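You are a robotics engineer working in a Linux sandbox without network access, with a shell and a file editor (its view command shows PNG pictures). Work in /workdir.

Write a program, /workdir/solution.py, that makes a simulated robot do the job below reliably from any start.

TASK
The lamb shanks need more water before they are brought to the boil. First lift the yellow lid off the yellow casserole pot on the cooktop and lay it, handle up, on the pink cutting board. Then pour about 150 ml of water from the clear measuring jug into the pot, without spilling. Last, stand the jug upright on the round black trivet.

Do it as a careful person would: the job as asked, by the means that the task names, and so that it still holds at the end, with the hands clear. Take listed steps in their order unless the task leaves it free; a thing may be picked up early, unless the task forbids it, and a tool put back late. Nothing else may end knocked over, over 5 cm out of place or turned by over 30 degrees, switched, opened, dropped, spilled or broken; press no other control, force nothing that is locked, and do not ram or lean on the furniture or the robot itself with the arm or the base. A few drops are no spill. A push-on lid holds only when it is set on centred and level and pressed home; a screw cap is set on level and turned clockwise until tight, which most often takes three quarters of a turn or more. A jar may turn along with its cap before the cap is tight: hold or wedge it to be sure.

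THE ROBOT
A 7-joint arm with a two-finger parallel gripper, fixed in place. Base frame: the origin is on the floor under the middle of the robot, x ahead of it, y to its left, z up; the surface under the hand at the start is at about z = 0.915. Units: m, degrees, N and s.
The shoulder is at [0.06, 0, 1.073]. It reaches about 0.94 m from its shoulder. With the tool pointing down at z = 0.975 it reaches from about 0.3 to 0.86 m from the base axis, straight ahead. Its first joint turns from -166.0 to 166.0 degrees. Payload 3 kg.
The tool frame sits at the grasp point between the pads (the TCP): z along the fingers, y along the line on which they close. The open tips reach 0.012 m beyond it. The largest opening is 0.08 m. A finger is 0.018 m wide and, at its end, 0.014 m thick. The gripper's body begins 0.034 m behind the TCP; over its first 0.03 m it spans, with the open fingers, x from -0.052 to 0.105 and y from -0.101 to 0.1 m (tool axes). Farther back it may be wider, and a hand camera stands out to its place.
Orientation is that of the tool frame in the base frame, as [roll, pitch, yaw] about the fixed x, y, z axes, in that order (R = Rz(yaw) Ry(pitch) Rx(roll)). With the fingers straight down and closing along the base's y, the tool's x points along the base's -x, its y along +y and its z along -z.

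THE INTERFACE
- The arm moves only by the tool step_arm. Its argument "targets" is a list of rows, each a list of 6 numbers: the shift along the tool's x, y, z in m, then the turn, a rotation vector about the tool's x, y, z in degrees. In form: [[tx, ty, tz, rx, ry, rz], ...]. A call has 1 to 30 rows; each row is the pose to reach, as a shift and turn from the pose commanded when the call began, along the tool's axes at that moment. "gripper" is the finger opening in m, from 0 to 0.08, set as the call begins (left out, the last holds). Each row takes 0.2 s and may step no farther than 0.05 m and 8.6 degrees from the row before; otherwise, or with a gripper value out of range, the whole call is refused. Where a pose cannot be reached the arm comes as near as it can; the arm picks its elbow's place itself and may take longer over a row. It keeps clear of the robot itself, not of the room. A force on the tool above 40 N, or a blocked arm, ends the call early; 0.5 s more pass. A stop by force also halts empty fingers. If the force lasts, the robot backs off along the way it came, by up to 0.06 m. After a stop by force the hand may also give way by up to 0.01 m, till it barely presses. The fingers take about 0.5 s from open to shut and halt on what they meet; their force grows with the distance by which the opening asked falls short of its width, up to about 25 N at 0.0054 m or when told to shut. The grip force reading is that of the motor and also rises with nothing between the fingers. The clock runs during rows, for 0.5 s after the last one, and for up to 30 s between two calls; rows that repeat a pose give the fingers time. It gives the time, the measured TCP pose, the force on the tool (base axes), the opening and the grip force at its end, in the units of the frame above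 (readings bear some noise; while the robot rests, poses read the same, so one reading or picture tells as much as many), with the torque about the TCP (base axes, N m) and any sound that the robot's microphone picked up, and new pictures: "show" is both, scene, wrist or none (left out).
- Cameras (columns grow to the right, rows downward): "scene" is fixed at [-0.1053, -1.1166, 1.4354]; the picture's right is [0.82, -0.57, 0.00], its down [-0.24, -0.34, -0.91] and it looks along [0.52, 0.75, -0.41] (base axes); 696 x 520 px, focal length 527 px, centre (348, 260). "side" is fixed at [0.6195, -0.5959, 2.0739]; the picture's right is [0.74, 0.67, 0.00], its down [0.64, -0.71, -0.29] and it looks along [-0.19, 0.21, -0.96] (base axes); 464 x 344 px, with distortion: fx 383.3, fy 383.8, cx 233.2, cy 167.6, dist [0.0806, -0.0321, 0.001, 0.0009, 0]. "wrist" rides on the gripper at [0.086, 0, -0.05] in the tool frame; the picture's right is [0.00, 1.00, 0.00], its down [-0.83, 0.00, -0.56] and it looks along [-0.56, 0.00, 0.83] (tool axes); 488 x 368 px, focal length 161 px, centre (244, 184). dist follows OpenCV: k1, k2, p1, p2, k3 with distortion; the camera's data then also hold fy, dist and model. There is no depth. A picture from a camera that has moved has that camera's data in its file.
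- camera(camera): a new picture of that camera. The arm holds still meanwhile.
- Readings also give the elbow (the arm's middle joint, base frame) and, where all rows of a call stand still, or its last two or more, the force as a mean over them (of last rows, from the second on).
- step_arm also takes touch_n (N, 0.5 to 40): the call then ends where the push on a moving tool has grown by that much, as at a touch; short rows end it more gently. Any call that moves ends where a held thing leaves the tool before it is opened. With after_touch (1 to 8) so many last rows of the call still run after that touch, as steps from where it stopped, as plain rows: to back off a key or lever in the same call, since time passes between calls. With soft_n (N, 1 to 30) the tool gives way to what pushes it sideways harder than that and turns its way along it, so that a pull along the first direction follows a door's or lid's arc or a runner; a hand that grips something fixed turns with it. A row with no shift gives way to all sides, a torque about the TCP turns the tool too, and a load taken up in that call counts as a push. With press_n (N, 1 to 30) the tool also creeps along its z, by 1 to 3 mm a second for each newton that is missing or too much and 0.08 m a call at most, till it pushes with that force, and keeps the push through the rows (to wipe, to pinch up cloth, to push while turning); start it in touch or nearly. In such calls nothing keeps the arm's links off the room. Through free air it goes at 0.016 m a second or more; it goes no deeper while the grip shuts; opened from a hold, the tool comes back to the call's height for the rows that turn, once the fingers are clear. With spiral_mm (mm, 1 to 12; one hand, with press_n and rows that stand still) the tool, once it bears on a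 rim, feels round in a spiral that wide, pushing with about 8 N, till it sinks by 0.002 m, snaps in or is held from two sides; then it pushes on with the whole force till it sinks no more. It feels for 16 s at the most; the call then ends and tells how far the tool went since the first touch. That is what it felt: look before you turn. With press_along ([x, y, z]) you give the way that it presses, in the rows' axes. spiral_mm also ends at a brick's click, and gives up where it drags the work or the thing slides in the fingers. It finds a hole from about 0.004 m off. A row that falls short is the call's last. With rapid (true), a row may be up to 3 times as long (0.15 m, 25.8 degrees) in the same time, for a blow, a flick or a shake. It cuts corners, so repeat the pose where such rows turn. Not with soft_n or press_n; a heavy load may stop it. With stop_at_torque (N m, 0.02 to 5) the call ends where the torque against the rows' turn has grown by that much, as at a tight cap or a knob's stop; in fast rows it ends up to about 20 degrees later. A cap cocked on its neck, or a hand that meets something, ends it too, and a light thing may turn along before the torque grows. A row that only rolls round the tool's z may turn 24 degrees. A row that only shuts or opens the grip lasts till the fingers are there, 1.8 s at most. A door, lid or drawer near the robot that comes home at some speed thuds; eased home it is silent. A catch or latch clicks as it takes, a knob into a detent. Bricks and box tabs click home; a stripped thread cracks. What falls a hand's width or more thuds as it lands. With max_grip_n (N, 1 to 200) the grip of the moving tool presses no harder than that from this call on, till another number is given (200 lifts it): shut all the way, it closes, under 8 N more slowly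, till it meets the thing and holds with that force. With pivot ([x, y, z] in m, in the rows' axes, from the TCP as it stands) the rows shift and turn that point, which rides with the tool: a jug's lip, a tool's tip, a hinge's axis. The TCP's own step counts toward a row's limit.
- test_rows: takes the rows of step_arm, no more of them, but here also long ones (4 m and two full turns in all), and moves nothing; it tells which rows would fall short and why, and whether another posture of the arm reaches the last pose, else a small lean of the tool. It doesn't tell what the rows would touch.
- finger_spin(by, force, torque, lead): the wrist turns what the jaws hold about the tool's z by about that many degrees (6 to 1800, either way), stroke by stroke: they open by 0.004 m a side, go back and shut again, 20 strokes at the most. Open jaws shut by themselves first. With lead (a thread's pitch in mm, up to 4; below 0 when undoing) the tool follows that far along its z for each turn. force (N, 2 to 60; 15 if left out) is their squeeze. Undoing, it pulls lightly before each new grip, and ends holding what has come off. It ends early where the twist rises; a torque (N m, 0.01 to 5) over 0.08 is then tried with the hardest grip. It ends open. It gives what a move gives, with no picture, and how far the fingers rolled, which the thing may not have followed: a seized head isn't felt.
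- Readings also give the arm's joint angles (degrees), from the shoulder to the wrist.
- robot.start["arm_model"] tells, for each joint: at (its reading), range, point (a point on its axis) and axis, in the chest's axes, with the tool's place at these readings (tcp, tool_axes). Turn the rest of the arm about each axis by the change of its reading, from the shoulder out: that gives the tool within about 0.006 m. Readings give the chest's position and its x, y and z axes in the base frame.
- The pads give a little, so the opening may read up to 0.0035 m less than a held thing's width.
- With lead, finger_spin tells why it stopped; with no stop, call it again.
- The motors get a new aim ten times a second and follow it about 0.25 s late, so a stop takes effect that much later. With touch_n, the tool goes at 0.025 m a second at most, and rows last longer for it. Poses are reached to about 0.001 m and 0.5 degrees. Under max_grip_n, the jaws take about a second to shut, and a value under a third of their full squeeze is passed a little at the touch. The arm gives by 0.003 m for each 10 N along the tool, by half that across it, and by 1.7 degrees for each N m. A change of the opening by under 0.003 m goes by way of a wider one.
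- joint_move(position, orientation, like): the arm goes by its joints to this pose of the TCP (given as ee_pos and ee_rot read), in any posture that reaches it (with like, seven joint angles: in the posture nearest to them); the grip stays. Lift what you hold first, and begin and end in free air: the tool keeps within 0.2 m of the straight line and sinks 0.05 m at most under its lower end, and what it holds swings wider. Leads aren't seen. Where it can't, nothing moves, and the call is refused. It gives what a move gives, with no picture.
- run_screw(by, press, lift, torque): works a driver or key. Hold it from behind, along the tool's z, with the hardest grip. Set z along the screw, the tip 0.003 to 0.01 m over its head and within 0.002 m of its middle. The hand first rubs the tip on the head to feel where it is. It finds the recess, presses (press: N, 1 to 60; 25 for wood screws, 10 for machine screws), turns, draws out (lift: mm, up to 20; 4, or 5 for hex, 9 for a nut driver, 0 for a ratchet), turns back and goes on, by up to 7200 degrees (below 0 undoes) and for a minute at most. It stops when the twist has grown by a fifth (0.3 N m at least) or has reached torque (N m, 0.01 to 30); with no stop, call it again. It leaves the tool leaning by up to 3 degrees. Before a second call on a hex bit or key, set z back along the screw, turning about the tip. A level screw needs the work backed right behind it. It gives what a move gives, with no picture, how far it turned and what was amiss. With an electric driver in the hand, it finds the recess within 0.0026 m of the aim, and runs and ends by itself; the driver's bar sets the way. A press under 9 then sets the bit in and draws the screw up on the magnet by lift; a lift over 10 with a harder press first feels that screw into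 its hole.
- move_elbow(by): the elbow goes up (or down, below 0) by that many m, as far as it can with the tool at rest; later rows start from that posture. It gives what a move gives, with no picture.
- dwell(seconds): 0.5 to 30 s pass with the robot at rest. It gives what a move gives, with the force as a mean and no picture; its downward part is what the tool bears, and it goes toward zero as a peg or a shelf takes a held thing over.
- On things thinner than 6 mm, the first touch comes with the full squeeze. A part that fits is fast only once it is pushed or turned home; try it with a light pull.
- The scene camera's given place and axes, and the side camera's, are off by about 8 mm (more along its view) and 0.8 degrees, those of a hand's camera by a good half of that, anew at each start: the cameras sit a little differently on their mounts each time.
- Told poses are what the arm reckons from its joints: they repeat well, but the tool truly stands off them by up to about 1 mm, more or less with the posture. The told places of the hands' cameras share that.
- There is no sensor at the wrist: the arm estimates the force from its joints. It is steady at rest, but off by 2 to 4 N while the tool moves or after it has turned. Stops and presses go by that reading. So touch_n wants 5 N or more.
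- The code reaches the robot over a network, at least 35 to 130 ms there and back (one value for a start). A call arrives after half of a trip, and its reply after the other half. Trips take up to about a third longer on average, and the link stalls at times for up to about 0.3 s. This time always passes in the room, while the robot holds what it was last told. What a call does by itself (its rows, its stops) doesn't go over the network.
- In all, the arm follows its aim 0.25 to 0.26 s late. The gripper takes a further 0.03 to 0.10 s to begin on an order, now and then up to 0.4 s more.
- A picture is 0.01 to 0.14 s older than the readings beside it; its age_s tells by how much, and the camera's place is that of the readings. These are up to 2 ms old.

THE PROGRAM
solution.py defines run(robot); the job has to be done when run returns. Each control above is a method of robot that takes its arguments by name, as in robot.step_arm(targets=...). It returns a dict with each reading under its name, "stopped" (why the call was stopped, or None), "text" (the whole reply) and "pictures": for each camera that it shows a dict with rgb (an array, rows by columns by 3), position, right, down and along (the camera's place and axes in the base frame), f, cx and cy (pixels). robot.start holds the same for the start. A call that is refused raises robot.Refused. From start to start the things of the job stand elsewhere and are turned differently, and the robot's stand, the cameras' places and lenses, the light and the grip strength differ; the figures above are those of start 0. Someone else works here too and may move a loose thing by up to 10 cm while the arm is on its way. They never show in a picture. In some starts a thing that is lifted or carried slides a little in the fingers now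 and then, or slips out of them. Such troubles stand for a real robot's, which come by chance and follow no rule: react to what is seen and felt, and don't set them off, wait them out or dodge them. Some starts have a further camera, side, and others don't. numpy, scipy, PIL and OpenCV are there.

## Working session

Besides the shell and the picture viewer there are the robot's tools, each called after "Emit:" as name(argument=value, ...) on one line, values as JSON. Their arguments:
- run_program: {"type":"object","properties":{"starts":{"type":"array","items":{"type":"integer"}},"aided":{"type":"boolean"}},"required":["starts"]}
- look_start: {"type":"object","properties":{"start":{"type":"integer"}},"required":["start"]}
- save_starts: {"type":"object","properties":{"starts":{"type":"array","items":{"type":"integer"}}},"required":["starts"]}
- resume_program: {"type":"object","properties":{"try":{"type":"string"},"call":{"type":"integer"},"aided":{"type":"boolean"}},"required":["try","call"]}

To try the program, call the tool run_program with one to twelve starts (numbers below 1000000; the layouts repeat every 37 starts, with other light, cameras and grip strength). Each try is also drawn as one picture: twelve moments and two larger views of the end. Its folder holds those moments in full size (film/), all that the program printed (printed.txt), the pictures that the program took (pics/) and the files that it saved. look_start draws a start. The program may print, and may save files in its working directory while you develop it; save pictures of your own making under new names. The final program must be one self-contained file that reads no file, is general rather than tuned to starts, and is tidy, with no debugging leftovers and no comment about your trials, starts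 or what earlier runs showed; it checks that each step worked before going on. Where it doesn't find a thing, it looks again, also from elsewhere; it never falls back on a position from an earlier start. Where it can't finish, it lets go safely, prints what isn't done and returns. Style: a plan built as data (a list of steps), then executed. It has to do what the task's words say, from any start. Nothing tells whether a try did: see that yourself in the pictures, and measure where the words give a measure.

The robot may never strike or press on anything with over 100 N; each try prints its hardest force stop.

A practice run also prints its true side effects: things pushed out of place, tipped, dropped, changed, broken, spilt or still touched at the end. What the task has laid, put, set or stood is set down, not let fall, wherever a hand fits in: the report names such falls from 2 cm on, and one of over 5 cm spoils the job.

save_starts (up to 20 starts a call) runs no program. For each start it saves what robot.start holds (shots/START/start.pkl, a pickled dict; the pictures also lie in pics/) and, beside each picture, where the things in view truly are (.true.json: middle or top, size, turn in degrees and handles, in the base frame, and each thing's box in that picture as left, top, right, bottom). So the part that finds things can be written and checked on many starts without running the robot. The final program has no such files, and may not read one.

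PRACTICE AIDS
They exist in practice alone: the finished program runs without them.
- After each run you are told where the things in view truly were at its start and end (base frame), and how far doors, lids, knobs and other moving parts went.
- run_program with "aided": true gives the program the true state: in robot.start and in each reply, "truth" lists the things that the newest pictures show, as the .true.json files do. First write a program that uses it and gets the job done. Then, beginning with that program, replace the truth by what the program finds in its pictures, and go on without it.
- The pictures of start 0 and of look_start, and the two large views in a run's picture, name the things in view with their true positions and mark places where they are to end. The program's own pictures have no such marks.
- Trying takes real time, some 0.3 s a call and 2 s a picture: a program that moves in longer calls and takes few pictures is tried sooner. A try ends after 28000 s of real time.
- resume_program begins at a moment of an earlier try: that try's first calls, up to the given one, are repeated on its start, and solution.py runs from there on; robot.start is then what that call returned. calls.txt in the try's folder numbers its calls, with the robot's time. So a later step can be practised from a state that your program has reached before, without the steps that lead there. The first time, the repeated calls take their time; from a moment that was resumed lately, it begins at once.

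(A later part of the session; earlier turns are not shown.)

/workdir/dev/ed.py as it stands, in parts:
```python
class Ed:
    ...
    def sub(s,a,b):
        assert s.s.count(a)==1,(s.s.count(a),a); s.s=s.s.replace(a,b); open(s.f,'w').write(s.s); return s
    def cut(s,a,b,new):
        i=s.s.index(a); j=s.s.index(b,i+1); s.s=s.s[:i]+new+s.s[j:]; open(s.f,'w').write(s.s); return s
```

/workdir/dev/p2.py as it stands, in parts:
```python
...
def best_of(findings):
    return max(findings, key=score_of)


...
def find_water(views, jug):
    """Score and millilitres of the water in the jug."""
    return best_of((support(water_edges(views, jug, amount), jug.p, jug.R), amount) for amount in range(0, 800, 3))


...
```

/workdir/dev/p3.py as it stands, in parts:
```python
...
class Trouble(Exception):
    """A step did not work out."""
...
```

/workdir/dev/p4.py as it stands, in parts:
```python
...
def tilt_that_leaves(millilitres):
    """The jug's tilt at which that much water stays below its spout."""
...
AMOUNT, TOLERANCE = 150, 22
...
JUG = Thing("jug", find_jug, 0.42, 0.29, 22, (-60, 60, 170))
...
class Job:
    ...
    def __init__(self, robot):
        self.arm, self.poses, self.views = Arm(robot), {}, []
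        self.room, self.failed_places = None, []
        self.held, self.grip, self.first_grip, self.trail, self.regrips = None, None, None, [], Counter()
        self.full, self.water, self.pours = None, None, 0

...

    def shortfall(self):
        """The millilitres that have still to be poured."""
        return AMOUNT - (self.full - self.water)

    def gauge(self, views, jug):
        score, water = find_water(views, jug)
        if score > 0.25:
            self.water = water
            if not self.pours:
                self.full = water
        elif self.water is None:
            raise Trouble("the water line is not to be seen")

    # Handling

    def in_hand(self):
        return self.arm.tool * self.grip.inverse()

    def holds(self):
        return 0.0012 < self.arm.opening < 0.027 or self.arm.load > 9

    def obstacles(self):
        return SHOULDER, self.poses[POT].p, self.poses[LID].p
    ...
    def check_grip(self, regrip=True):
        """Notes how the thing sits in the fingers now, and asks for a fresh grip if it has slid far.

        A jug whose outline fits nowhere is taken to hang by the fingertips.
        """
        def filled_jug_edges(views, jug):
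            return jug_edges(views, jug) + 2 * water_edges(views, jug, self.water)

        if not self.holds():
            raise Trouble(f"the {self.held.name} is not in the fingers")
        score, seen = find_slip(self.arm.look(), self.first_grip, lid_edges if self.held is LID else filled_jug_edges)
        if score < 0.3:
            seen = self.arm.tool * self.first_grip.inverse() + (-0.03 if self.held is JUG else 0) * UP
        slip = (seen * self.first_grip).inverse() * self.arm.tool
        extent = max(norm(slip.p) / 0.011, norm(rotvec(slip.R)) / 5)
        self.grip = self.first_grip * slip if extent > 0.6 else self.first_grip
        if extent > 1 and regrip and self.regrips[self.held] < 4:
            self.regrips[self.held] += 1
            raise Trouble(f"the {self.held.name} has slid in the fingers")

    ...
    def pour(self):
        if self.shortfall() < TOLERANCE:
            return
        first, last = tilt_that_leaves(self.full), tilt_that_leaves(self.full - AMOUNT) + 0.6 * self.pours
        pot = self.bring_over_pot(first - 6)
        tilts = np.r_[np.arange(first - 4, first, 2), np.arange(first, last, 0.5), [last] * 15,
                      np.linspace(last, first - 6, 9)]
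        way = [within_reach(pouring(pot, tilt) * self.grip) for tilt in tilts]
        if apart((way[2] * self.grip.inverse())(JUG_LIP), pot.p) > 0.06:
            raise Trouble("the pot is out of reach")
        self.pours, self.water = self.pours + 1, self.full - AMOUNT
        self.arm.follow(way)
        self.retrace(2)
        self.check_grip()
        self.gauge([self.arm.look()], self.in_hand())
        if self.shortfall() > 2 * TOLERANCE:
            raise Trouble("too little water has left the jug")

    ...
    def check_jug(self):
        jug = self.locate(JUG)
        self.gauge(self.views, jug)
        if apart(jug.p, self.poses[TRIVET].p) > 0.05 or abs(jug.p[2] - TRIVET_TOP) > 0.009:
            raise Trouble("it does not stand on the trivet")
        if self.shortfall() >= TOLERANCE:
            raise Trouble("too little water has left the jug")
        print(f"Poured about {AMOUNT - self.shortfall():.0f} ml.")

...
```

```bash
cd /workdir/dev; cat p2.py
```

```text
# ---------------------------------------------------------------- fitting shapes to pictures

def mosaic(views, plane, feature):
    """The views' mean of a feature over a plane; zero where none of them sees it."""
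    seen = [view.read("clear", plane) for view in views]
    return sum(feature(view, plane) * part for view, part in zip(views, seen)) / np.maximum(sum(seen), 1)


def match(image, plane, pattern, size, angles):
    """Score and pose of the best place for pattern(x, y) in a map. A perfect match scores 1."""
    step = plane[1, 0, 0] - plane[0, 0, 0]
    patch, best = ground((0, 0), step * np.ceil(size / step), step), (-1, None)
    for angle in angles:
        x, y, _ = np.moveaxis(patch @ turn(angle * UP), -1, 0)
        kernel = pattern(x, y)
        scores = cv2.filter2D(image, -1, kernel / abs(kernel).sum(), borderType=cv2.BORDER_CONSTANT)
        if scores.max() > best[0]:
            best = scores.max(), level(plane.reshape(-1, 3)[scores.argmax()], angle)
    return best


def evenly(path, eye, count):
    """Points along a path that look evenly spaced from the eye."""
    length = np.r_[0, np.cumsum(norm(np.diff(unit(path - eye), axis=0)))]
    marks = (np.arange(count) + 0.5) / count * length[-1]
    return np.column_stack([np.interp(marks, length, column) for column in path.T])


def outline(cloud, view, pose):
    """Points and outward normals along the silhouette of a convex cloud, in its own frame."""
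    eye = pose.inverse()(view.pose.p)
    axis = unit(unit(cloud - eye).mean(0))
    flat = (cloud - eye) @ np.linalg.svd(axis[None])[2][1:].T / ((cloud - eye) @ axis)[:, None]
    hull = cv2.convexHull(flat.astype(np.float32), returnPoints=False).ravel()
    points = evenly(cloud[np.r_[hull, hull[0]]], eye, 120)
    normals = unit(np.cross(np.roll(points, 1, 0) - np.roll(points, -1, 0), points - eye))
    return points, normals * -np.sign(normals @ axis)[:, None]


def flanks(path, view, pose, width=0.023, thickness=0.0125):
    """The same for a handle: a strap along a path in the x-z plane."""
    eye = pose.inverse()(view.pose.p)
    path = evenly(path, eye, 40)
    side = unit(np.cross(np.gradient(path, axis=0), path - eye))
    half = np.hypot(width * side[:, 1], thickness * norm(side[:, ::2]))[:, None] / 2
    return np.r_[path + half * side, path - half * side], np.r_[side, -side]


class Edge:
    """A contour of a thing across which a layer of a view falls by about the given contrast."""

    def __init__(self, view, pose, contour, layer, contrast):
        points, normals = contour
        seen = view.read("clear", pose(points)) > 0.9
        self.view, self.layer, self.contrast, self.points = view, layer, contrast, points[seen]
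        self.across = unit(view.project(pose(points + 1e-4 * normals)) - view.project(pose(points)))[seen]

    def support(self, places, turns, width):
        pixels = self.view.project(self.points @ np.swapaxes(turns, -1, -2) + places[..., None, :])
        image = self.view.smooth(self.layer, 0.7 * width)
        fall = sample(image, pixels - width * self.across) - sample(image, pixels + width * self.across)
        return fall / self.contrast / (1 + abs(fall / self.contrast))


def support(edges, places, turns, width=1.5):
    """How well the pictures bear the edges out, from -1 to 1, for one pose or many."""
    each = np.concatenate([edge.support(places, turns, width) for edge in edges], -1)
    return each.sum(-1) / (each.shape[-1] + 20)


def refine(edges_of, pose, freedoms, widths=(4, 2.5, 1.5)):
    """Score and pose of the nearest best fit. A freedom is a small shift and turn, in base axes."""
    probes = 0.5 * np.r_[np.zeros((1, 6)), freedoms, -freedoms]

    def loss(x):
        changes = x @ freedoms + probes
        scores = -100 * support(edges, pose.p + changes[:, :3], turn(changes[:, 3:]) @ pose.R, width)
        return scores[0], np.subtract(*scores[1:].reshape(2, -1))

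    for width in widths:
        edges = edges_of(pose)
        change = minimize(loss, np.zeros(len(freedoms)), jac=True, method="L-BFGS-B",
                          bounds=[(-12, 12)] * len(freedoms), options={"maxfun": 30, "maxls": 6}).x @ freedoms
        pose = Pose(pose.p + change[:3], turn(change[3:]) @ pose.R)
    return support(edges_of(pose), pose.p, pose.R), pose


FREE = np.diag([0.001] * 3 + [0.6] * 3)
UPRIGHT = FREE[[0, 1, 2, 5]]


# ---------------------------------------------------------------- the things

def strap(corners):
    """A smooth path in the x-z plane through (x, z) corners."""
    corners = np.array([(x, 0, z) for x, z in corners])
    length = np.r_[0, np.cumsum(norm(np.diff(corners, axis=0)))]
    return PchipInterpolator(length, corners)(np.linspace(0, length[-1], 80))


# The lid's frame sits in the middle of its handle, x along the bar.
LID_HEIGHT = 0.068
LID_RIM = oval(0.139, 0.102, -LID_HEIGHT, 3.2)
LID_BODY = np.r_[LID_RIM, LID_RIM + 0.024 * UP, LID_RIM * [0.6, 0.6, 0.5]]
LID_HANDLE = strap([(-0.072, -0.017), (-0.06, -0.0055), (-0.04, -0.002), (0, 0),
                    (0.04, -0.002), (0.06, -0.0055), (0.072, -0.017)])

# The jug's frame sits in the middle of its foot, x toward the spout.
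JUG_HEIGHT, JUG_FOOT, JUG_FLARE, JUG_WALL = 0.145, 0.05, 0.069, 0.003
JUG_BORE, JUG_FLOOR, JUG_SPOUT = 0.052, 0.0099, 0.061
JUG_LIP = np.array([0.071, 0.0, JUG_HEIGHT])
JUG_BODY = np.r_[oval(JUG_FOOT, JUG_FOOT, 0), oval(0.06, 0.06, JUG_HEIGHT),
                 oval(0.012, 0.012, 0) + JUG_LIP - [0.012, 0, 0]]
JUG_HANDLE = strap([(-0.062, 0.133), (-0.078, 0.1317), (-0.09, 0.125), (-0.0944, 0.111),
                    (-0.0946, 0.08), (-0.0933, 0.034)])

BOARD_HALF, BOARD_TOP = np.array([0.125, 0.085]), COUNTER + 0.014
TRIVET_RADIUS, TRIVET_PITCH, TRIVET_TOP = 0.09, 0.0205, COUNTER + 0.018
POT_HEIGHT = 0.11
POT_BODY = np.r_[oval(0.142, 0.104, POT_HEIGHT, 3), oval(0.119, 0.086, 0.008, 3)]
POT_MOUTH = oval(0.13, 0.094, POT_HEIGHT, 3, 96)


def balanced(plus, minus):
    return plus / plus.sum() - minus / minus.sum()


def detail(image, size, contrast):
    """From -1 where a map is darker than its surroundings to 1 where it is lighter."""
    return np.tanh((blur(image, 0.8) - blur(image, size)) / contrast)


def find_patch(view, layer, z):
    """Roughly where the largest patch of a colour within reach lies, or None."""
    plane = ground(SHOULDER, 1.1, 0.005, z)
    patch = (view.read(layer, plane) * view.read("clear", plane) > 0.6) & (apart(plane, SHOULDER) < 1.1)
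    labels, _ = ndimage.label(cv2.morphologyEx(patch.astype(np.uint8), cv2.MORPH_OPEN, disc(2)))
    sizes = np.bincount(labels.ravel(), minlength=2)[1:]
    return plane[labels == sizes.argmax() + 1].mean(0) if sizes.max() > 500 else None


def find_board(views, near, half):
    """Pink speaks for the board and bare counter against it; what covers it says nothing."""
    def feature(view, plane):
        pink = view.read("pink", plane)
        lid = cv2.morphologyEx(view.read("yellow", plane), cv2.MORPH_CLOSE, disc(12))
        return pink - (1 - pink) * (1 - lid) * ramp(view.read("grey", plane), 110, 80)

    def pattern(x, y):
        return 1.0 * ((abs(x) < BOARD_HALF[0]) & (abs(y) < BOARD_HALF[1]))

    plane = ground(near, half, 0.003, BOARD_TOP)
    return match(mosaic(views, plane, feature), plane, pattern, 0.16, np.arange(1, 180, 3))


def find_trivet(views, near, half):
    def pattern(x, y):
        radius = np.hypot(x, y)
        slats = np.cos(2 * np.pi * y / TRIVET_PITCH) * (radius < 0.08)
        return slats + (abs(radius - 0.083) < 0.003) - 0.7 * (abs(radius - 0.075) < 0.004)

    plane = ground(near, half, 0.0025, TRIVET_TOP)
    stripes = mosaic(views, plane, lambda view, points: detail(view.read("grey", points), 4, 3))
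    return match(stripes, plane, pattern, 0.09, np.arange(0, 180, 4))


def find_pot(views, near, half):
    """Tries the pot's outline at many places and turns, then fits the best of them."""
    def edges(pot):
        return ([Edge(view, pot, outline(POT_BODY, view, pot), "enamel", 20) for view in views]
                + [Edge(view, pot, (POT_MOUTH, unit(POT_MOUTH * [1, 1, 0])), "grey", -40) for view in views])

    def best_place(pot):
        scores = support(edges(pot), places, pot.R, 4)
        return scores.max(), Pose(places[scores.argmax()], pot.R)

    places = ground(near, half, 0.008).reshape(-1, 3)
    _, pose = best_of(best_place(level(at_height(near, COUNTER), yaw)) for yaw in range(0, 180, 10))
    return refine(edges, pose, FREE[[0, 1, 5]])


def lid_edges(views, lid):
    return ([Edge(view, lid, flanks(LID_HANDLE, view, lid), "grey", -60) for view in views]
            + [Edge(view, lid, outline(LID_BODY, view, lid), "enamel", 20) for view in views])


def fit_lid(views, pose, widths=(4, 2.5, 1.5)):
    return refine(lambda lid: lid_edges(views, lid), pose, FREE, widths)


def find_lid(views, near, half):
    """Looks at several heights for a dark bar on yellow, then fits the whole lid."""
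    def feature(view, plane):
        dark = (1 - view.read("yellow", plane)) * ramp(view.read("grey", plane), 170, 120)
        return view.read("yellow", plane) - dark

    def pattern(x, y):
        return balanced((abs(x) < 0.1) & (abs(y) < 0.035) & ((abs(x) > 0.08) | (abs(y) > 0.016)),
                        (abs(x) < 0.06) & (abs(y) < 0.009))

    planes = [ground(near, half, 0.004, z) for z in COUNTER + np.arange(0.065, 0.2, 0.012)]
    guesses = [match(mosaic(views, plane, feature), plane, pattern, 0.11, np.arange(0, 180, 6))
               for plane in planes]
    return best_of(fit_lid(views, pose, (8, 5, 3, 1.5)) for _, pose in sorted(guesses, key=score_of)[-3:])


def score_of(finding):
    return finding[0]


def best_of(findings):
    return max(findings, key=score_of)


def body_edges(views, jug):
    return [Edge(view, jug, outline(JUG_BODY, view, jug), "veil", 2) for view in views]


def jug_edges(views, jug):
    return body_edges(views, jug) + [Edge(view, jug, flanks(JUG_HANDLE, view, jug), "veil", 2) for view in views]


def water_edges(views, jug, millilitres):
    """The far half of the water line, which stays level if the jug leans a little."""
    height = JUG_FLOOR + millilitres / (1e6 * np.pi * JUG_BORE ** 2)
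    radius, edges = JUG_FOOT - JUG_WALL + JUG_FLARE * height, []
    for view in views:
        way = heading(azimuth(jug.inverse()(view.pose.p)) + np.linspace(100, 260, 60))
        line = radius * way + np.outer(height - radius * way @ jug.R[2] / jug.R[2, 2], UP)
        edges.append(Edge(view, jug, (line, way), "aqua", 3))
    return edges


def find_water(views, jug):
    """Score and millilitres of the water in the jug."""
    return best_of((support(water_edges(views, jug, amount), jug.p, jug.R), amount) for amount in range(0, 800, 3))


def fit_jug(views, pose, freedoms=FREE[:2], widths=(4, 2.5, 1.5)):
    return refine(lambda jug: jug_edges(views, jug), pose, freedoms, widths)


def glassy(view, plane):
    """Glass lays a bluish veil over the dark, reddish counter."""
    veil, grey = blur(view.read("veil", plane), 1), blur(view.read("grey", plane), 1)
    return ramp(veil / (grey + 10), 0.12, 0.23) * ramp(grey, 35, 55) * ramp(grey, 170, 130)


def find_jug(views, near, half):
    """Fits the body to each round glassy patch within reach, then turns the best to fit the handle."""
    def pattern(x, y):
        return balanced(np.hypot(x, y) < 0.046, abs(np.hypot(x, y) - 0.075) < 0.012)

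    plane, bodies = ground(near, half, 0.003, near[2] + 0.02), []
    bluish = mosaic(views, plane, glassy) * (apart(plane, SHOULDER) > 0.2) * (apart(plane, SHOULDER) < 0.95)
    for _ in range(6):
        _, patch = match(bluish, plane, pattern, 0.09, [0])
        bluish[apart(plane, patch.p) < 0.05] *= 0.3
        bodies.append(refine(lambda jug: body_edges(views, jug), level(at_height(patch.p, near[2])),
                             FREE[:2], (6, 4, 2.5, 1.5)))
    turned = (level(best_of(bodies)[1].p, yaw) for yaw in range(0, 360, 4))
    _, pose = best_of((support(jug_edges(views, jug), jug.p, jug.R, 2.5), jug) for jug in turned)
    return fit_jug(views, pose, UPRIGHT, (2.5, 1.5))


def find_slip(view, grip, edges_of):
    """Score and pose of a held thing, which can slide down between the pads and swing about them."""
    across = view.tool.R[:, 1]
    downhill = unit(across * across[2] - UP)
    poses = (view.tool * level((0, 0, 0), 0, angle) * grip.inverse() + slide * downhill
             for slide, angle in grid(np.arange(-0.006, 0.041, 0.002), range(-12, 13, 2)))
    return best_of((support(edges_of([view], pose), pose.p, pose.R, 2.5), pose) for pose in poses)


class Room:
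    """How far each spot round the board lies from anything that stands on the counter.

    Bare counter is where the views show the same grain on the counter's plane.
    """

    STEP, GLARE_AREA = 0.004, 0.005

    def __init__(self, views, board):
        plane = ground(board.p, 0.36, self.STEP)
        greys = [view.read("grey", plane) for view in views]
        grains = [detail(grey, 3, 6) for grey in greys]
        shown = [ramp(blur(view.read("clear", plane) * (grey < 150), 3), 0.5, 1)
                 for view, grey in zip(views, greys)]
        agreed, compared = 0, 0.002
        for i, j in combinations(range(len(views)), 2):
            a, b = grains[i], grains[j]
            weight = shown[i] * shown[j] * apart(views[i].pose.p, views[j].pose.p)
            agreed += weight * blur(a * b, 3) / np.sqrt(blur(a * a, 3) * blur(b * b, 3) + 0.002)
            compared += weight
        warm = mosaic(views, plane, lambda view, points: np.float32(view.read("enamel", points) > 8))
        bare = np.uint8((agreed > 0.65 * compared) & (warm < 0.8) & (mosaic(views, plane, glassy) < 0.4))
        self.corner = plane[0, 0]
        bare[(abs(board.inverse()(plane)[..., :2]) < BOARD_HALF + self.STEP).all(-1)] = 1
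        bare = cv2.morphologyEx(bare, cv2.MORPH_OPEN, disc(2))
        blots, _ = ndimage.label(1 - cv2.morphologyEx(bare, cv2.MORPH_CLOSE, disc(6)))
        bare = (blots == 0) | (np.bincount(blots.ravel())[blots] * self.STEP ** 2 < self.GLARE_AREA)
        self.gaps = np.float32(ndimage.distance_transform_edt(bare, self.STEP)
                               - ndimage.distance_transform_edt(~bare, self.STEP))

    def cells(self, points):
        return (points - self.corner)[..., 1::-1] / self.STEP

    def gap(self, points):
        return sample(self.gaps, self.cells(points))
```

```bash
cd /workdir/dev; cat logw.py force.py dump.py build.sh brief.sh hand.py; ls /workdir; ls /workdir/runs 2>/dev/null | tail -20; sh brief.sh 016
```

```text
import pickle, sys, time, traceback
_STEPS={s.action.__name__ for s in PLAN}|{'let_go'}
def _tag():
    fr=sys._getframe(2); t=[]
    while fr:
        if type(fr.f_locals.get('self')).__name__=='Job' and fr.f_code.co_name[0]!='<': t.append(fr.f_code.co_name)
        fr=fr.f_back
    return '.'.join(dict.fromkeys(t[-1:]+t[:1]))
class Logged:
    def __init__(s,r):
        s.r=r; s.start=r.start; s.Refused=r.Refused; s.log=[('start',dict(r.start))]
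    def __getattr__(s,n):
        def f(**k):
            o=getattr(s.r,n)(**k); tag=_tag()
            s.log.append((tag,dict(o)))
            if 'ee_pos' in o: print('#',len(s.log)-1,tag,'t',o['clock'],o['ee_pos'],o['ee_rot'],'F',o['wrist_force'],'w',o['width'],o['finger_force'],'q',[round(q) for q in o['joint angles']],(o['stopped'] or '')[:100],[k for k in o if k.startswith('out of')] or '', {k:v for k,v in o.items() if 'sound' in k or 'heard' in k} or '')
            return o
        return f
def _fmt(x):
    if isinstance(x,Pose): return '%s y%.1f t%.1f'%(np.round(x.p,4),x.yaw,x.tilt)
    if isinstance(x,tuple): return ' '.join(map(_fmt,x))
    return str(np.round(x,4))
def _spy(f):
    def g(*a,**k):
        t=time.time(); r=f(*a,**k); x=''
        if f.__name__=='find_slip': s=a[1].inverse()*r[1].inverse()*a[0].tool; x='SLIP %.0f %.0f'%(-1000*norm(s.p)*np.sign(s.p[2]),rotvec(s.R)[1])
        if f.__name__=='find_water': x='ML %.0f'%r[1]
        if sys._getframe(1).f_code.co_name not in ('<genexpr>','find_jug'): print('@',len(_L.log)-1,_tag(),f.__name__,_fmt(r),x,'%.1fs'%(time.time()-t))
        return r
    return g
for _n in 'find_lid find_pot find_jug find_board find_trivet find_slip find_water fit_lid fit_jug calibrate'.split(): globals()[_n]=_spy(globals()[_n])
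for _n in 'LID POT JUG BOARD TRIVET'.split(): globals()[_n]=globals()[_n]._replace(finder=globals()['find_'+_n.lower()])
_run=run
def run(robot):
    global _L
    np.set_printoptions(precision=4,suppress=True,linewidth=200)
    _L=Logged(robot)
    try: _run(_L)
    except Exception: print(traceback.format_exc())
    finally:
        pickle.dump(_L.log,open('log.pkl','wb')); print(' '*2500)


_cg=Job.check_grip
def check_grip(self,regrip=True):
    _cg(self,regrip)
    import sys
    k=(sys._getframe(1).f_code.co_name,self.held.name)
    if k in _FORCE: _FORCE.remove(k); raise Trouble('FORCED regrip')
_FORCE=[('take','lid'),('bring_over_pot','jug'),('pour','jug')]
Job.check_grip=check_grip


def _dump(job):
    job.pick_up_jug(); pot=job.poses[POT]
    job.carry(level(at_height(pot.p - 0.27 * heading(bearing(pot.p)), JUG_CARRY), pouring(pot, 0, 0).yaw), pouring(pot,55,.24))
    lip=pouring(pot,55,.24)(JUG_LIP); y=pouring(pot,0,0).yaw
    job.arm.follow([level(lip,y,t)*Pose(-JUG_LIP)*job.grip for t in np.r_[np.arange(57,100,2),[100]*12]])
    raise RuntimeError('dumped')
PLAN.append(Step('dump',_dump,0))
cd /workdir/dev; python3 - "$@" <<'F'
import sys
s='\n\n\n'.join(open(f'p{i}.py').read().strip('\n') for i in (1,2,3,4))+'\n'
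for x in sys.argv[1:]: s+=open(x).read()
open('/workdir/solution.py','w').write(s)
F
for d in /workdir/runs/$1_*; do echo "== $(basename $d): $(grep -E 'find_water' $d/printed.txt | awk '{printf "%s(%.2f) ", $8,$5}') SLIP $(grep SLIP $d/printed.txt | sed -E 's/.*find_slip (0\...|-0...).*SLIP (\S+) (\S+).*/\1:\2,\3/' | tr '\n' ' ')"; grep -v '^[#@]' $d/printed.txt | grep -v '^ *$' | grep -v -E '^Done|Traceback|dumped|in run|_run\(|step.action|in _dump|\^\^' | cut -c1-170; done
import sys
from data import *
def truth(o,name):
    for t in o.get('truth',[]):
        if t['name']==name: return t
np.set_printoptions(precision=0)
for r in runs(*sys.argv[1:]):
    L=pickle.load(open(f'/workdir/runs/{r}/log.pkl','rb')); print(r); prev={}; ref=None
    for i,(t,o) in enumerate(L):
        if 'ee_pos' in o:
            m=o; T=Pose(o['ee_pos'],Rotation.from_euler('xyz',o['ee_rot'],degrees=True).as_matrix())
            if m['width']>.026: ref=None
        if not o.get('pictures'): continue
        held=('casserole lid' if 'lid' in t else 'measuring jug') if m['width']<.026 else None
        for n in NAMES:
            x=truth(o,n)
            if not x: continue
            c=tc(x)[:2]
            if n in prev and n!=held and norm(c-prev[n])>.012: print('  MOVED',i,t,m['clock'],n,1000*(c-prev[n]))
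            prev[n]=c
        if held and truth(o,held):
            x=truth(o,held); now=1000*np.r_[T.inverse()(x['handles'][0]),T.inverse()(x['centre'])]
            if ref is None or abs(now-ref).max()>3.5: print(' ',i,t,m['clock'],'h',now[:3],'c',now[3:],'tilt',x['tilt'],'w',m['width'],'' if ref is None else 'CHANGE'); ref=now
dev
pics
runs
shots
solution.py
start0
013_start30
013_start33
013_start34
013_start36
013_start7
014_start0
014_start2
014_start24
015_start1
015_start14
015_start16
015_start18
015_start21
015_start26
015_start30
015_start7
016_start16
016_start21
016_start30
016_start7
== 016_start16: 312(0.46) 306(0.41) 150(0.40) 156(0.39)  SLIP 0.48:2,-0 0.48:-0,0 0.39:2,0 0.48:-0,-2 0.46:-2,2 0.45:-2,2 0.45:-2,2 0.43:-0,-0 0.46:-0,-0 0.55:2,0 
Could not lift the lid off the pot: FORCED regrip
Could not pour the water into the pot: FORCED regrip
Could not pour the water into the pot: FORCED regrip
Poured about 150 ml.
== 016_start21: 297(0.54) 291(0.34) 171(0.36) 114(0.25) 126(0.36)  SLIP 0.12:-2,4 0.19:4,-4 0.21:4,-4 0.57:2,-0 0.47:2,0 0.47:-0,-0 0.49:-0,0 0.46:0,0 0.42:2,-0 0.40:2,-2 0.42:2,0 0.43:2,0 
Could not lift the lid off the pot: FORCED regrip
Could not pour the water into the pot: FORCED regrip
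Could not pour the water into the pot: FORCED regrip
Poured about 165 ml.
== 016_start30: 294(0.54) 315(0.38) 321(0.35) 306(0.38) 165(0.36) 168(0.37) 156(0.44)  SLIP 0.17:-0,0 0.17:-0,0 0.13:4,-4 0.40:0,0 0.48:-0,-0 0.30:-2,-2 0.47:18,-2 0.12:-4,-10 0.45:2,0 0.43:2,-0 0.44:2,2 0.28:14,-0 0.44:2,0 0.50:0,-2 
Could not lift the lid off the pot: FORCED regrip
Could not pour the water into the pot: FORCED regrip
Could not pour the water into the pot: the jug has slid in the fingers
Could not pick up the jug: the jug has slid in the fingers
Could not pour the water into the pot: FORCED regrip
Could not pick up the jug: the jug has slid in the fingers
Poured about 150 ml.
== 016_start7: 300(0.55) 306(0.54) 300(0.55) 306(0.55) 303(0.55) 300(0.41) 159(0.37) 162(0.47)  SLIP 0.24:-2,2 0.24:2,-4 0.25:4,-4 0.28:2,0 0.27:2,0 0.28:6,2 0.27:4,0 0.28:4,-0 0.54:-0,0 0.55:0,-0 0.56:-0,-0 0.52:-0,-0 0.51:-0,0 0.51:6,0 
Could not lift the lid off the pot: FORCED regrip
Could not pick up the jug: the jug has slid in the fingers
Could not pick up the jug: the jug has slid in the fingers
Could not pick up the jug: the jug has slid in the fingers
Could not pick up the jug: the jug has slid in the fingers
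Could not pour the water into the pot: FORCED regrip
Could not pour the water into the pot: FORCED regrip
Poured about 138 ml.
```

```bash
cd /workdir/dev; sh brief.sh 015; sh brief.sh 014; cat ed.py; grep -h "^#" /workdir/runs/016_*/printed.txt | sed -E 's/.* q \[([^]]*)\].*/\1/' | awk -F, '{a=$3<0?-$3:$3; if(a>m)m=a; b=$1<0?-$1:$1; if(b>n)n=b} END{print m,n}'; grep -c joint_move /workdir/runs/016_*/calls.txt
```

```text
== 015_start1: 311(0.57) 150(0.47) 165(0.45) 164(0.47)  SLIP 0.33:-2,2 0.32:-2,2 0.53:-2,0 0.46:-0,-0 0.59:-0,-0 0.49:-2,0 0.53:2,0 
Poured about 146 ml.
== 015_start14: 295(0.41) 140(0.46) 152(0.60) 149(0.59)  SLIP 0.16:2,4 0.16:0,4 0.62:-0,2 0.37:2,-2 0.56:2,0 0.58:0,-0 0.56:0,-0 
Poured about 144 ml.
== 015_start16: 344(0.30) 347(0.32) 351(0.30) 294(0.27) 290(0.27) 281(0.30)  SLIP 0.47:2,-0 0.41:-0,2 0.53:2,0 0.38:6,-0 0.52:4,0 0.37:8,0 0.51:2,0 0.36:8,-0 0.55:-2,0 0.46:2,-0 0.55:-4,-0 0.44:-2,-0 0.55:-4,-0 0.45:2,0 
Could not pour the water into the pot: a pose is out of reach
Could not pour the water into the pot: a pose is out of reach
Could not pour the water into the pot: a pose is out of reach
Could not pour the water into the pot: a pose is out of reach
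Could not pour the water into the pot: a pose is out of reach
Could not pour the water into the pot: a pose is out of reach
Not done: pour the water into the pot; stand the jug on the trivet; make sure of the jug and the amount; take the hand clear; dump
== 015_start18: 312(0.49) 155(0.50) 161(0.66) 159(0.66)  SLIP 0.51:2,0 0.44:2,-0 0.58:2,0 0.61:2,0 0.61:2,2 0.53:-6,0 0.56:0,0 
Poured about 152 ml.
== 015_start21: 308(0.57) 384(0.18)  SLIP 0.21:-2,2 0.18:-4,4 0.57:-0,0 0.23:30,2 0.21:22,8 
Could not stand the jug on the trivet: stopped in row 8: the held thing left the tool; the commanded pose is now the measured one
Could not pick up the jug: the jug is not to be seen
Could not pick up the jug: the jug is not to be seen
Could not pick up the jug: the jug is not to be seen
Could not pick up the jug: the jug is not to be seen
Could not pick up the jug: the jug is not to be seen
Could not pick up the jug: the jug is not to be seen
Not done: pick up the jug; pour the water into the pot; stand the jug on the trivet; make sure of the jug and the amount; take the hand clear; dump
== 015_start26: 308(0.57) 294(0.58) 128(0.49) 144(0.45) 140(0.46)  SLIP 0.35:-0,0 0.25:0,0 0.38:-2,-0 0.40:16,-2 0.48:-0,-2 0.42:4,-2 0.58:-0,0 0.54:0,0 0.50:-0,-0 
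Could not pour the water into the pot: the jug has slid in the fingers
Poured about 149 ml.
== 015_start30: 306(0.58) 131(0.39) 158(0.58) 155(0.58)  SLIP 0.17:2,-2 0.14:-0,-0 0.43:6,2 0.49:-0,0 0.45:0,0 0.44:-0,-0 0.43:-2,0 
Poured about 149 ml.
== 015_start7: 306(0.53) 306(0.54) 303(0.55) 300(0.54) 297(0.53) 297(0.52)  SLIP 0.25:-2,2 0.24:-2,2 0.41:-0,-2 0.46:-0,-2 0.41:-0,0 0.52:-2,-0 0.42:0,0 0.51:-2,-0 0.39:-0,-0 0.54:-2,-0 0.42:-0,-0 0.55:-2,0 0.46:-0,0 0.54:-2,-0 
Could not pour the water into the pot: a pose is out of reach
Could not pour the water into the pot: a pose is out of reach
Could not pour the water into the pot: a pose is out of reach
Could not pour the water into the pot: a pose is out of reach
Could not pour the water into the pot: a pose is out of reach
Could not pour the water into the pot: a pose is out of reach
Not done: pour the water into the pot; stand the jug on the trivet; make sure of the jug and the amount; take the hand clear; dump
== 014_start0: 306(0.50) 135(0.49) 159(0.55)  SLIP 0.22:-0,-2 0.28:-2,0 0.44:-2,-2 0.40:4,-2 0.50:-0,-2 0.43:-0,-2 
Could not lift the lid off the pot: the lid is no longer where it was
Poured about 147 ml.
== 014_start2: 303(0.56) 297(0.40) 132(0.46) 146(0.58)  SLIP 0.10:-6,6 0.13:-6,10 0.33:-4,0 0.47:0,0 0.53:-2,2 0.54:2,0 0.37:-0,0 
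Could not pour the water into the pot: stopped in row 28: the held thing left the tool; the commanded pose is now the measured one
Poured about 151 ml.
== 014_start24: 311(0.59) 158(0.46) 177(0.54)  SLIP 0.40:2,0 0.40:2,-0 0.46:2,-0 0.50:2,-2 0.57:2,0 0.55:-0,-0 
Poured about 134 ml.
class Ed:
    def __init__(s,f): s.f='/workdir/dev/'+f; s.s=open(s.f).read()
    def sub(s,a,b):
        assert s.s.count(a)==1,(s.s.count(a),a); s.s=s.s.replace(a,b); open(s.f,'w').write(s.s); return s
    def cut(s,a,b,new):
        i=s.s.index(a); j=s.s.index(b,i+1); s.s=s.s[:i]+new+s.s[j:]; open(s.f,'w').write(s.s); return s
136 156
/workdir/runs/016_start16/calls.txt:1
/workdir/runs/016_start21/calls.txt:1
/workdir/runs/016_start30/calls.txt:0
/workdir/runs/016_start7/calls.txt:4
```

```bash
cd /workdir/dev; python3 - <<'F'
from ed import Ed
e=Ed('p4.py')
e.sub('''        if score < 0.3:
            seen =''','''        if score < (0.22 if self.held is JUG else 0.3):
            seen =''')
e.sub('''        self.full, self.water, self.pours = None, None, 0''','''        self.fillings, self.water, self.pours = [], None, 0''')
e.cut('''    def shortfall(self):''','''    # Handling''','''    def gauge(self, views, jug):
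        score, water = find_water(views, jug)
        if score > 0.25:
            self.water = water
            if not self.pours:
                self.fillings.append((score, water))
        elif self.water is None:
            raise Trouble("the water line is not to be seen")

    def filling(self):
        """What the jug held at first, by the clearest reading."""
        return best_of(self.fillings)[1]

    def poured_enough(self, tolerance=TOLERANCE):
        """Each pour to the right tilt makes a low reading likelier to be the gauge's fault."""
        return self.filling() - self.water > AMOUNT - tolerance * np.sqrt(self.pours)

''')
e.sub('''        if self.shortfall() < TOLERANCE:
            return
        first, last = tilt_that_leaves(self.full), tilt_that_leaves(self.full - AMOUNT) + 0.6 * self.pours
''','''        if self.poured_enough():
            return
        rest = self.filling() - AMOUNT
        first, last = tilt_that_leaves(self.filling()), tilt_that_leaves(rest) + 0.6 * self.pours
''')
e.sub("self.pours + 1, self.full - AMOUNT","self.pours + 1, rest")
e.sub("if self.shortfall() > 2 * TOLERANCE:","if not self.poured_enough(2 * TOLERANCE):")
e.sub("if self.shortfall() >= TOLERANCE:","if not self.poured_enough():")
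e.sub("{AMOUNT - self.shortfall():.0f}","{self.filling() - self.water:.0f}")
F
grep -n "self.full\|shortfall" p4.py; sh build.sh logw.py; python3 -c "import sys; sys.path.insert(0,'/workdir'); import solution"; for r in 013 014 015 016; do python3 hand.py $r | grep -E "MOVED|start"; done | head -80
```

```text
013_start2
013_start7
013_start12
013_start15
013_start19
013_start21
013_start26
013_start28
013_start30
013_start33
013_start34
013_start36
014_start0
014_start2
  MOVED 67 pick_up_jug.locate 124.9 measuring jug [73. 84.]
014_start24
015_start1
015_start7
  MOVED 77 pick_up_jug.locate 141.1 measuring jug [ 304. -255.]
  MOVED 102 pick_up_jug.locate 198.6 measuring jug [ 302. -256.]
  MOVED 127 pick_up_jug.locate 256.1 measuring jug [ 301. -255.]
  MOVED 152 pick_up_jug.locate 314.0 measuring jug [ 300. -253.]
  MOVED 177 pick_up_jug.locate 371.3 measuring jug [ 300. -251.]
015_start14
  MOVED 43 check_lid.locate 75.8 casserole lid [17. 24.]
015_start16
  MOVED 46 check_lid.locate 79.9 casserole lid [ 20. -16.]
  MOVED 85 pick_up_jug.locate 161.3 measuring jug [ -42. -280.]
  MOVED 110 pick_up_jug.locate 220.8 measuring jug [ -44. -283.]
  MOVED 135 pick_up_jug.locate 280.1 measuring jug [ -44. -284.]
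  MOVED 160 pick_up_jug.locate 339.0 measuring jug [ -43. -285.]
  MOVED 185 pick_up_jug.locate 398.1 measuring jug [ -43. -287.]
015_start18
  MOVED 42 check_lid.locate 72.1 casserole lid [ 17. -13.]
015_start21
  MOVED 84 pick_up_jug.locate 152.1 measuring jug [-62.  27.]
015_start26
  MOVED 80 pick_up_jug.locate 156.1 measuring jug [-125. -332.]
015_start30
016_start7
016_start16
  MOVED 62 check_lid.locate 109.6 casserole lid [ 16. -14.]
016_start21
  MOVED 58 check_lid.locate 96.7 casserole lid [ 18. -11.]
016_start30
```

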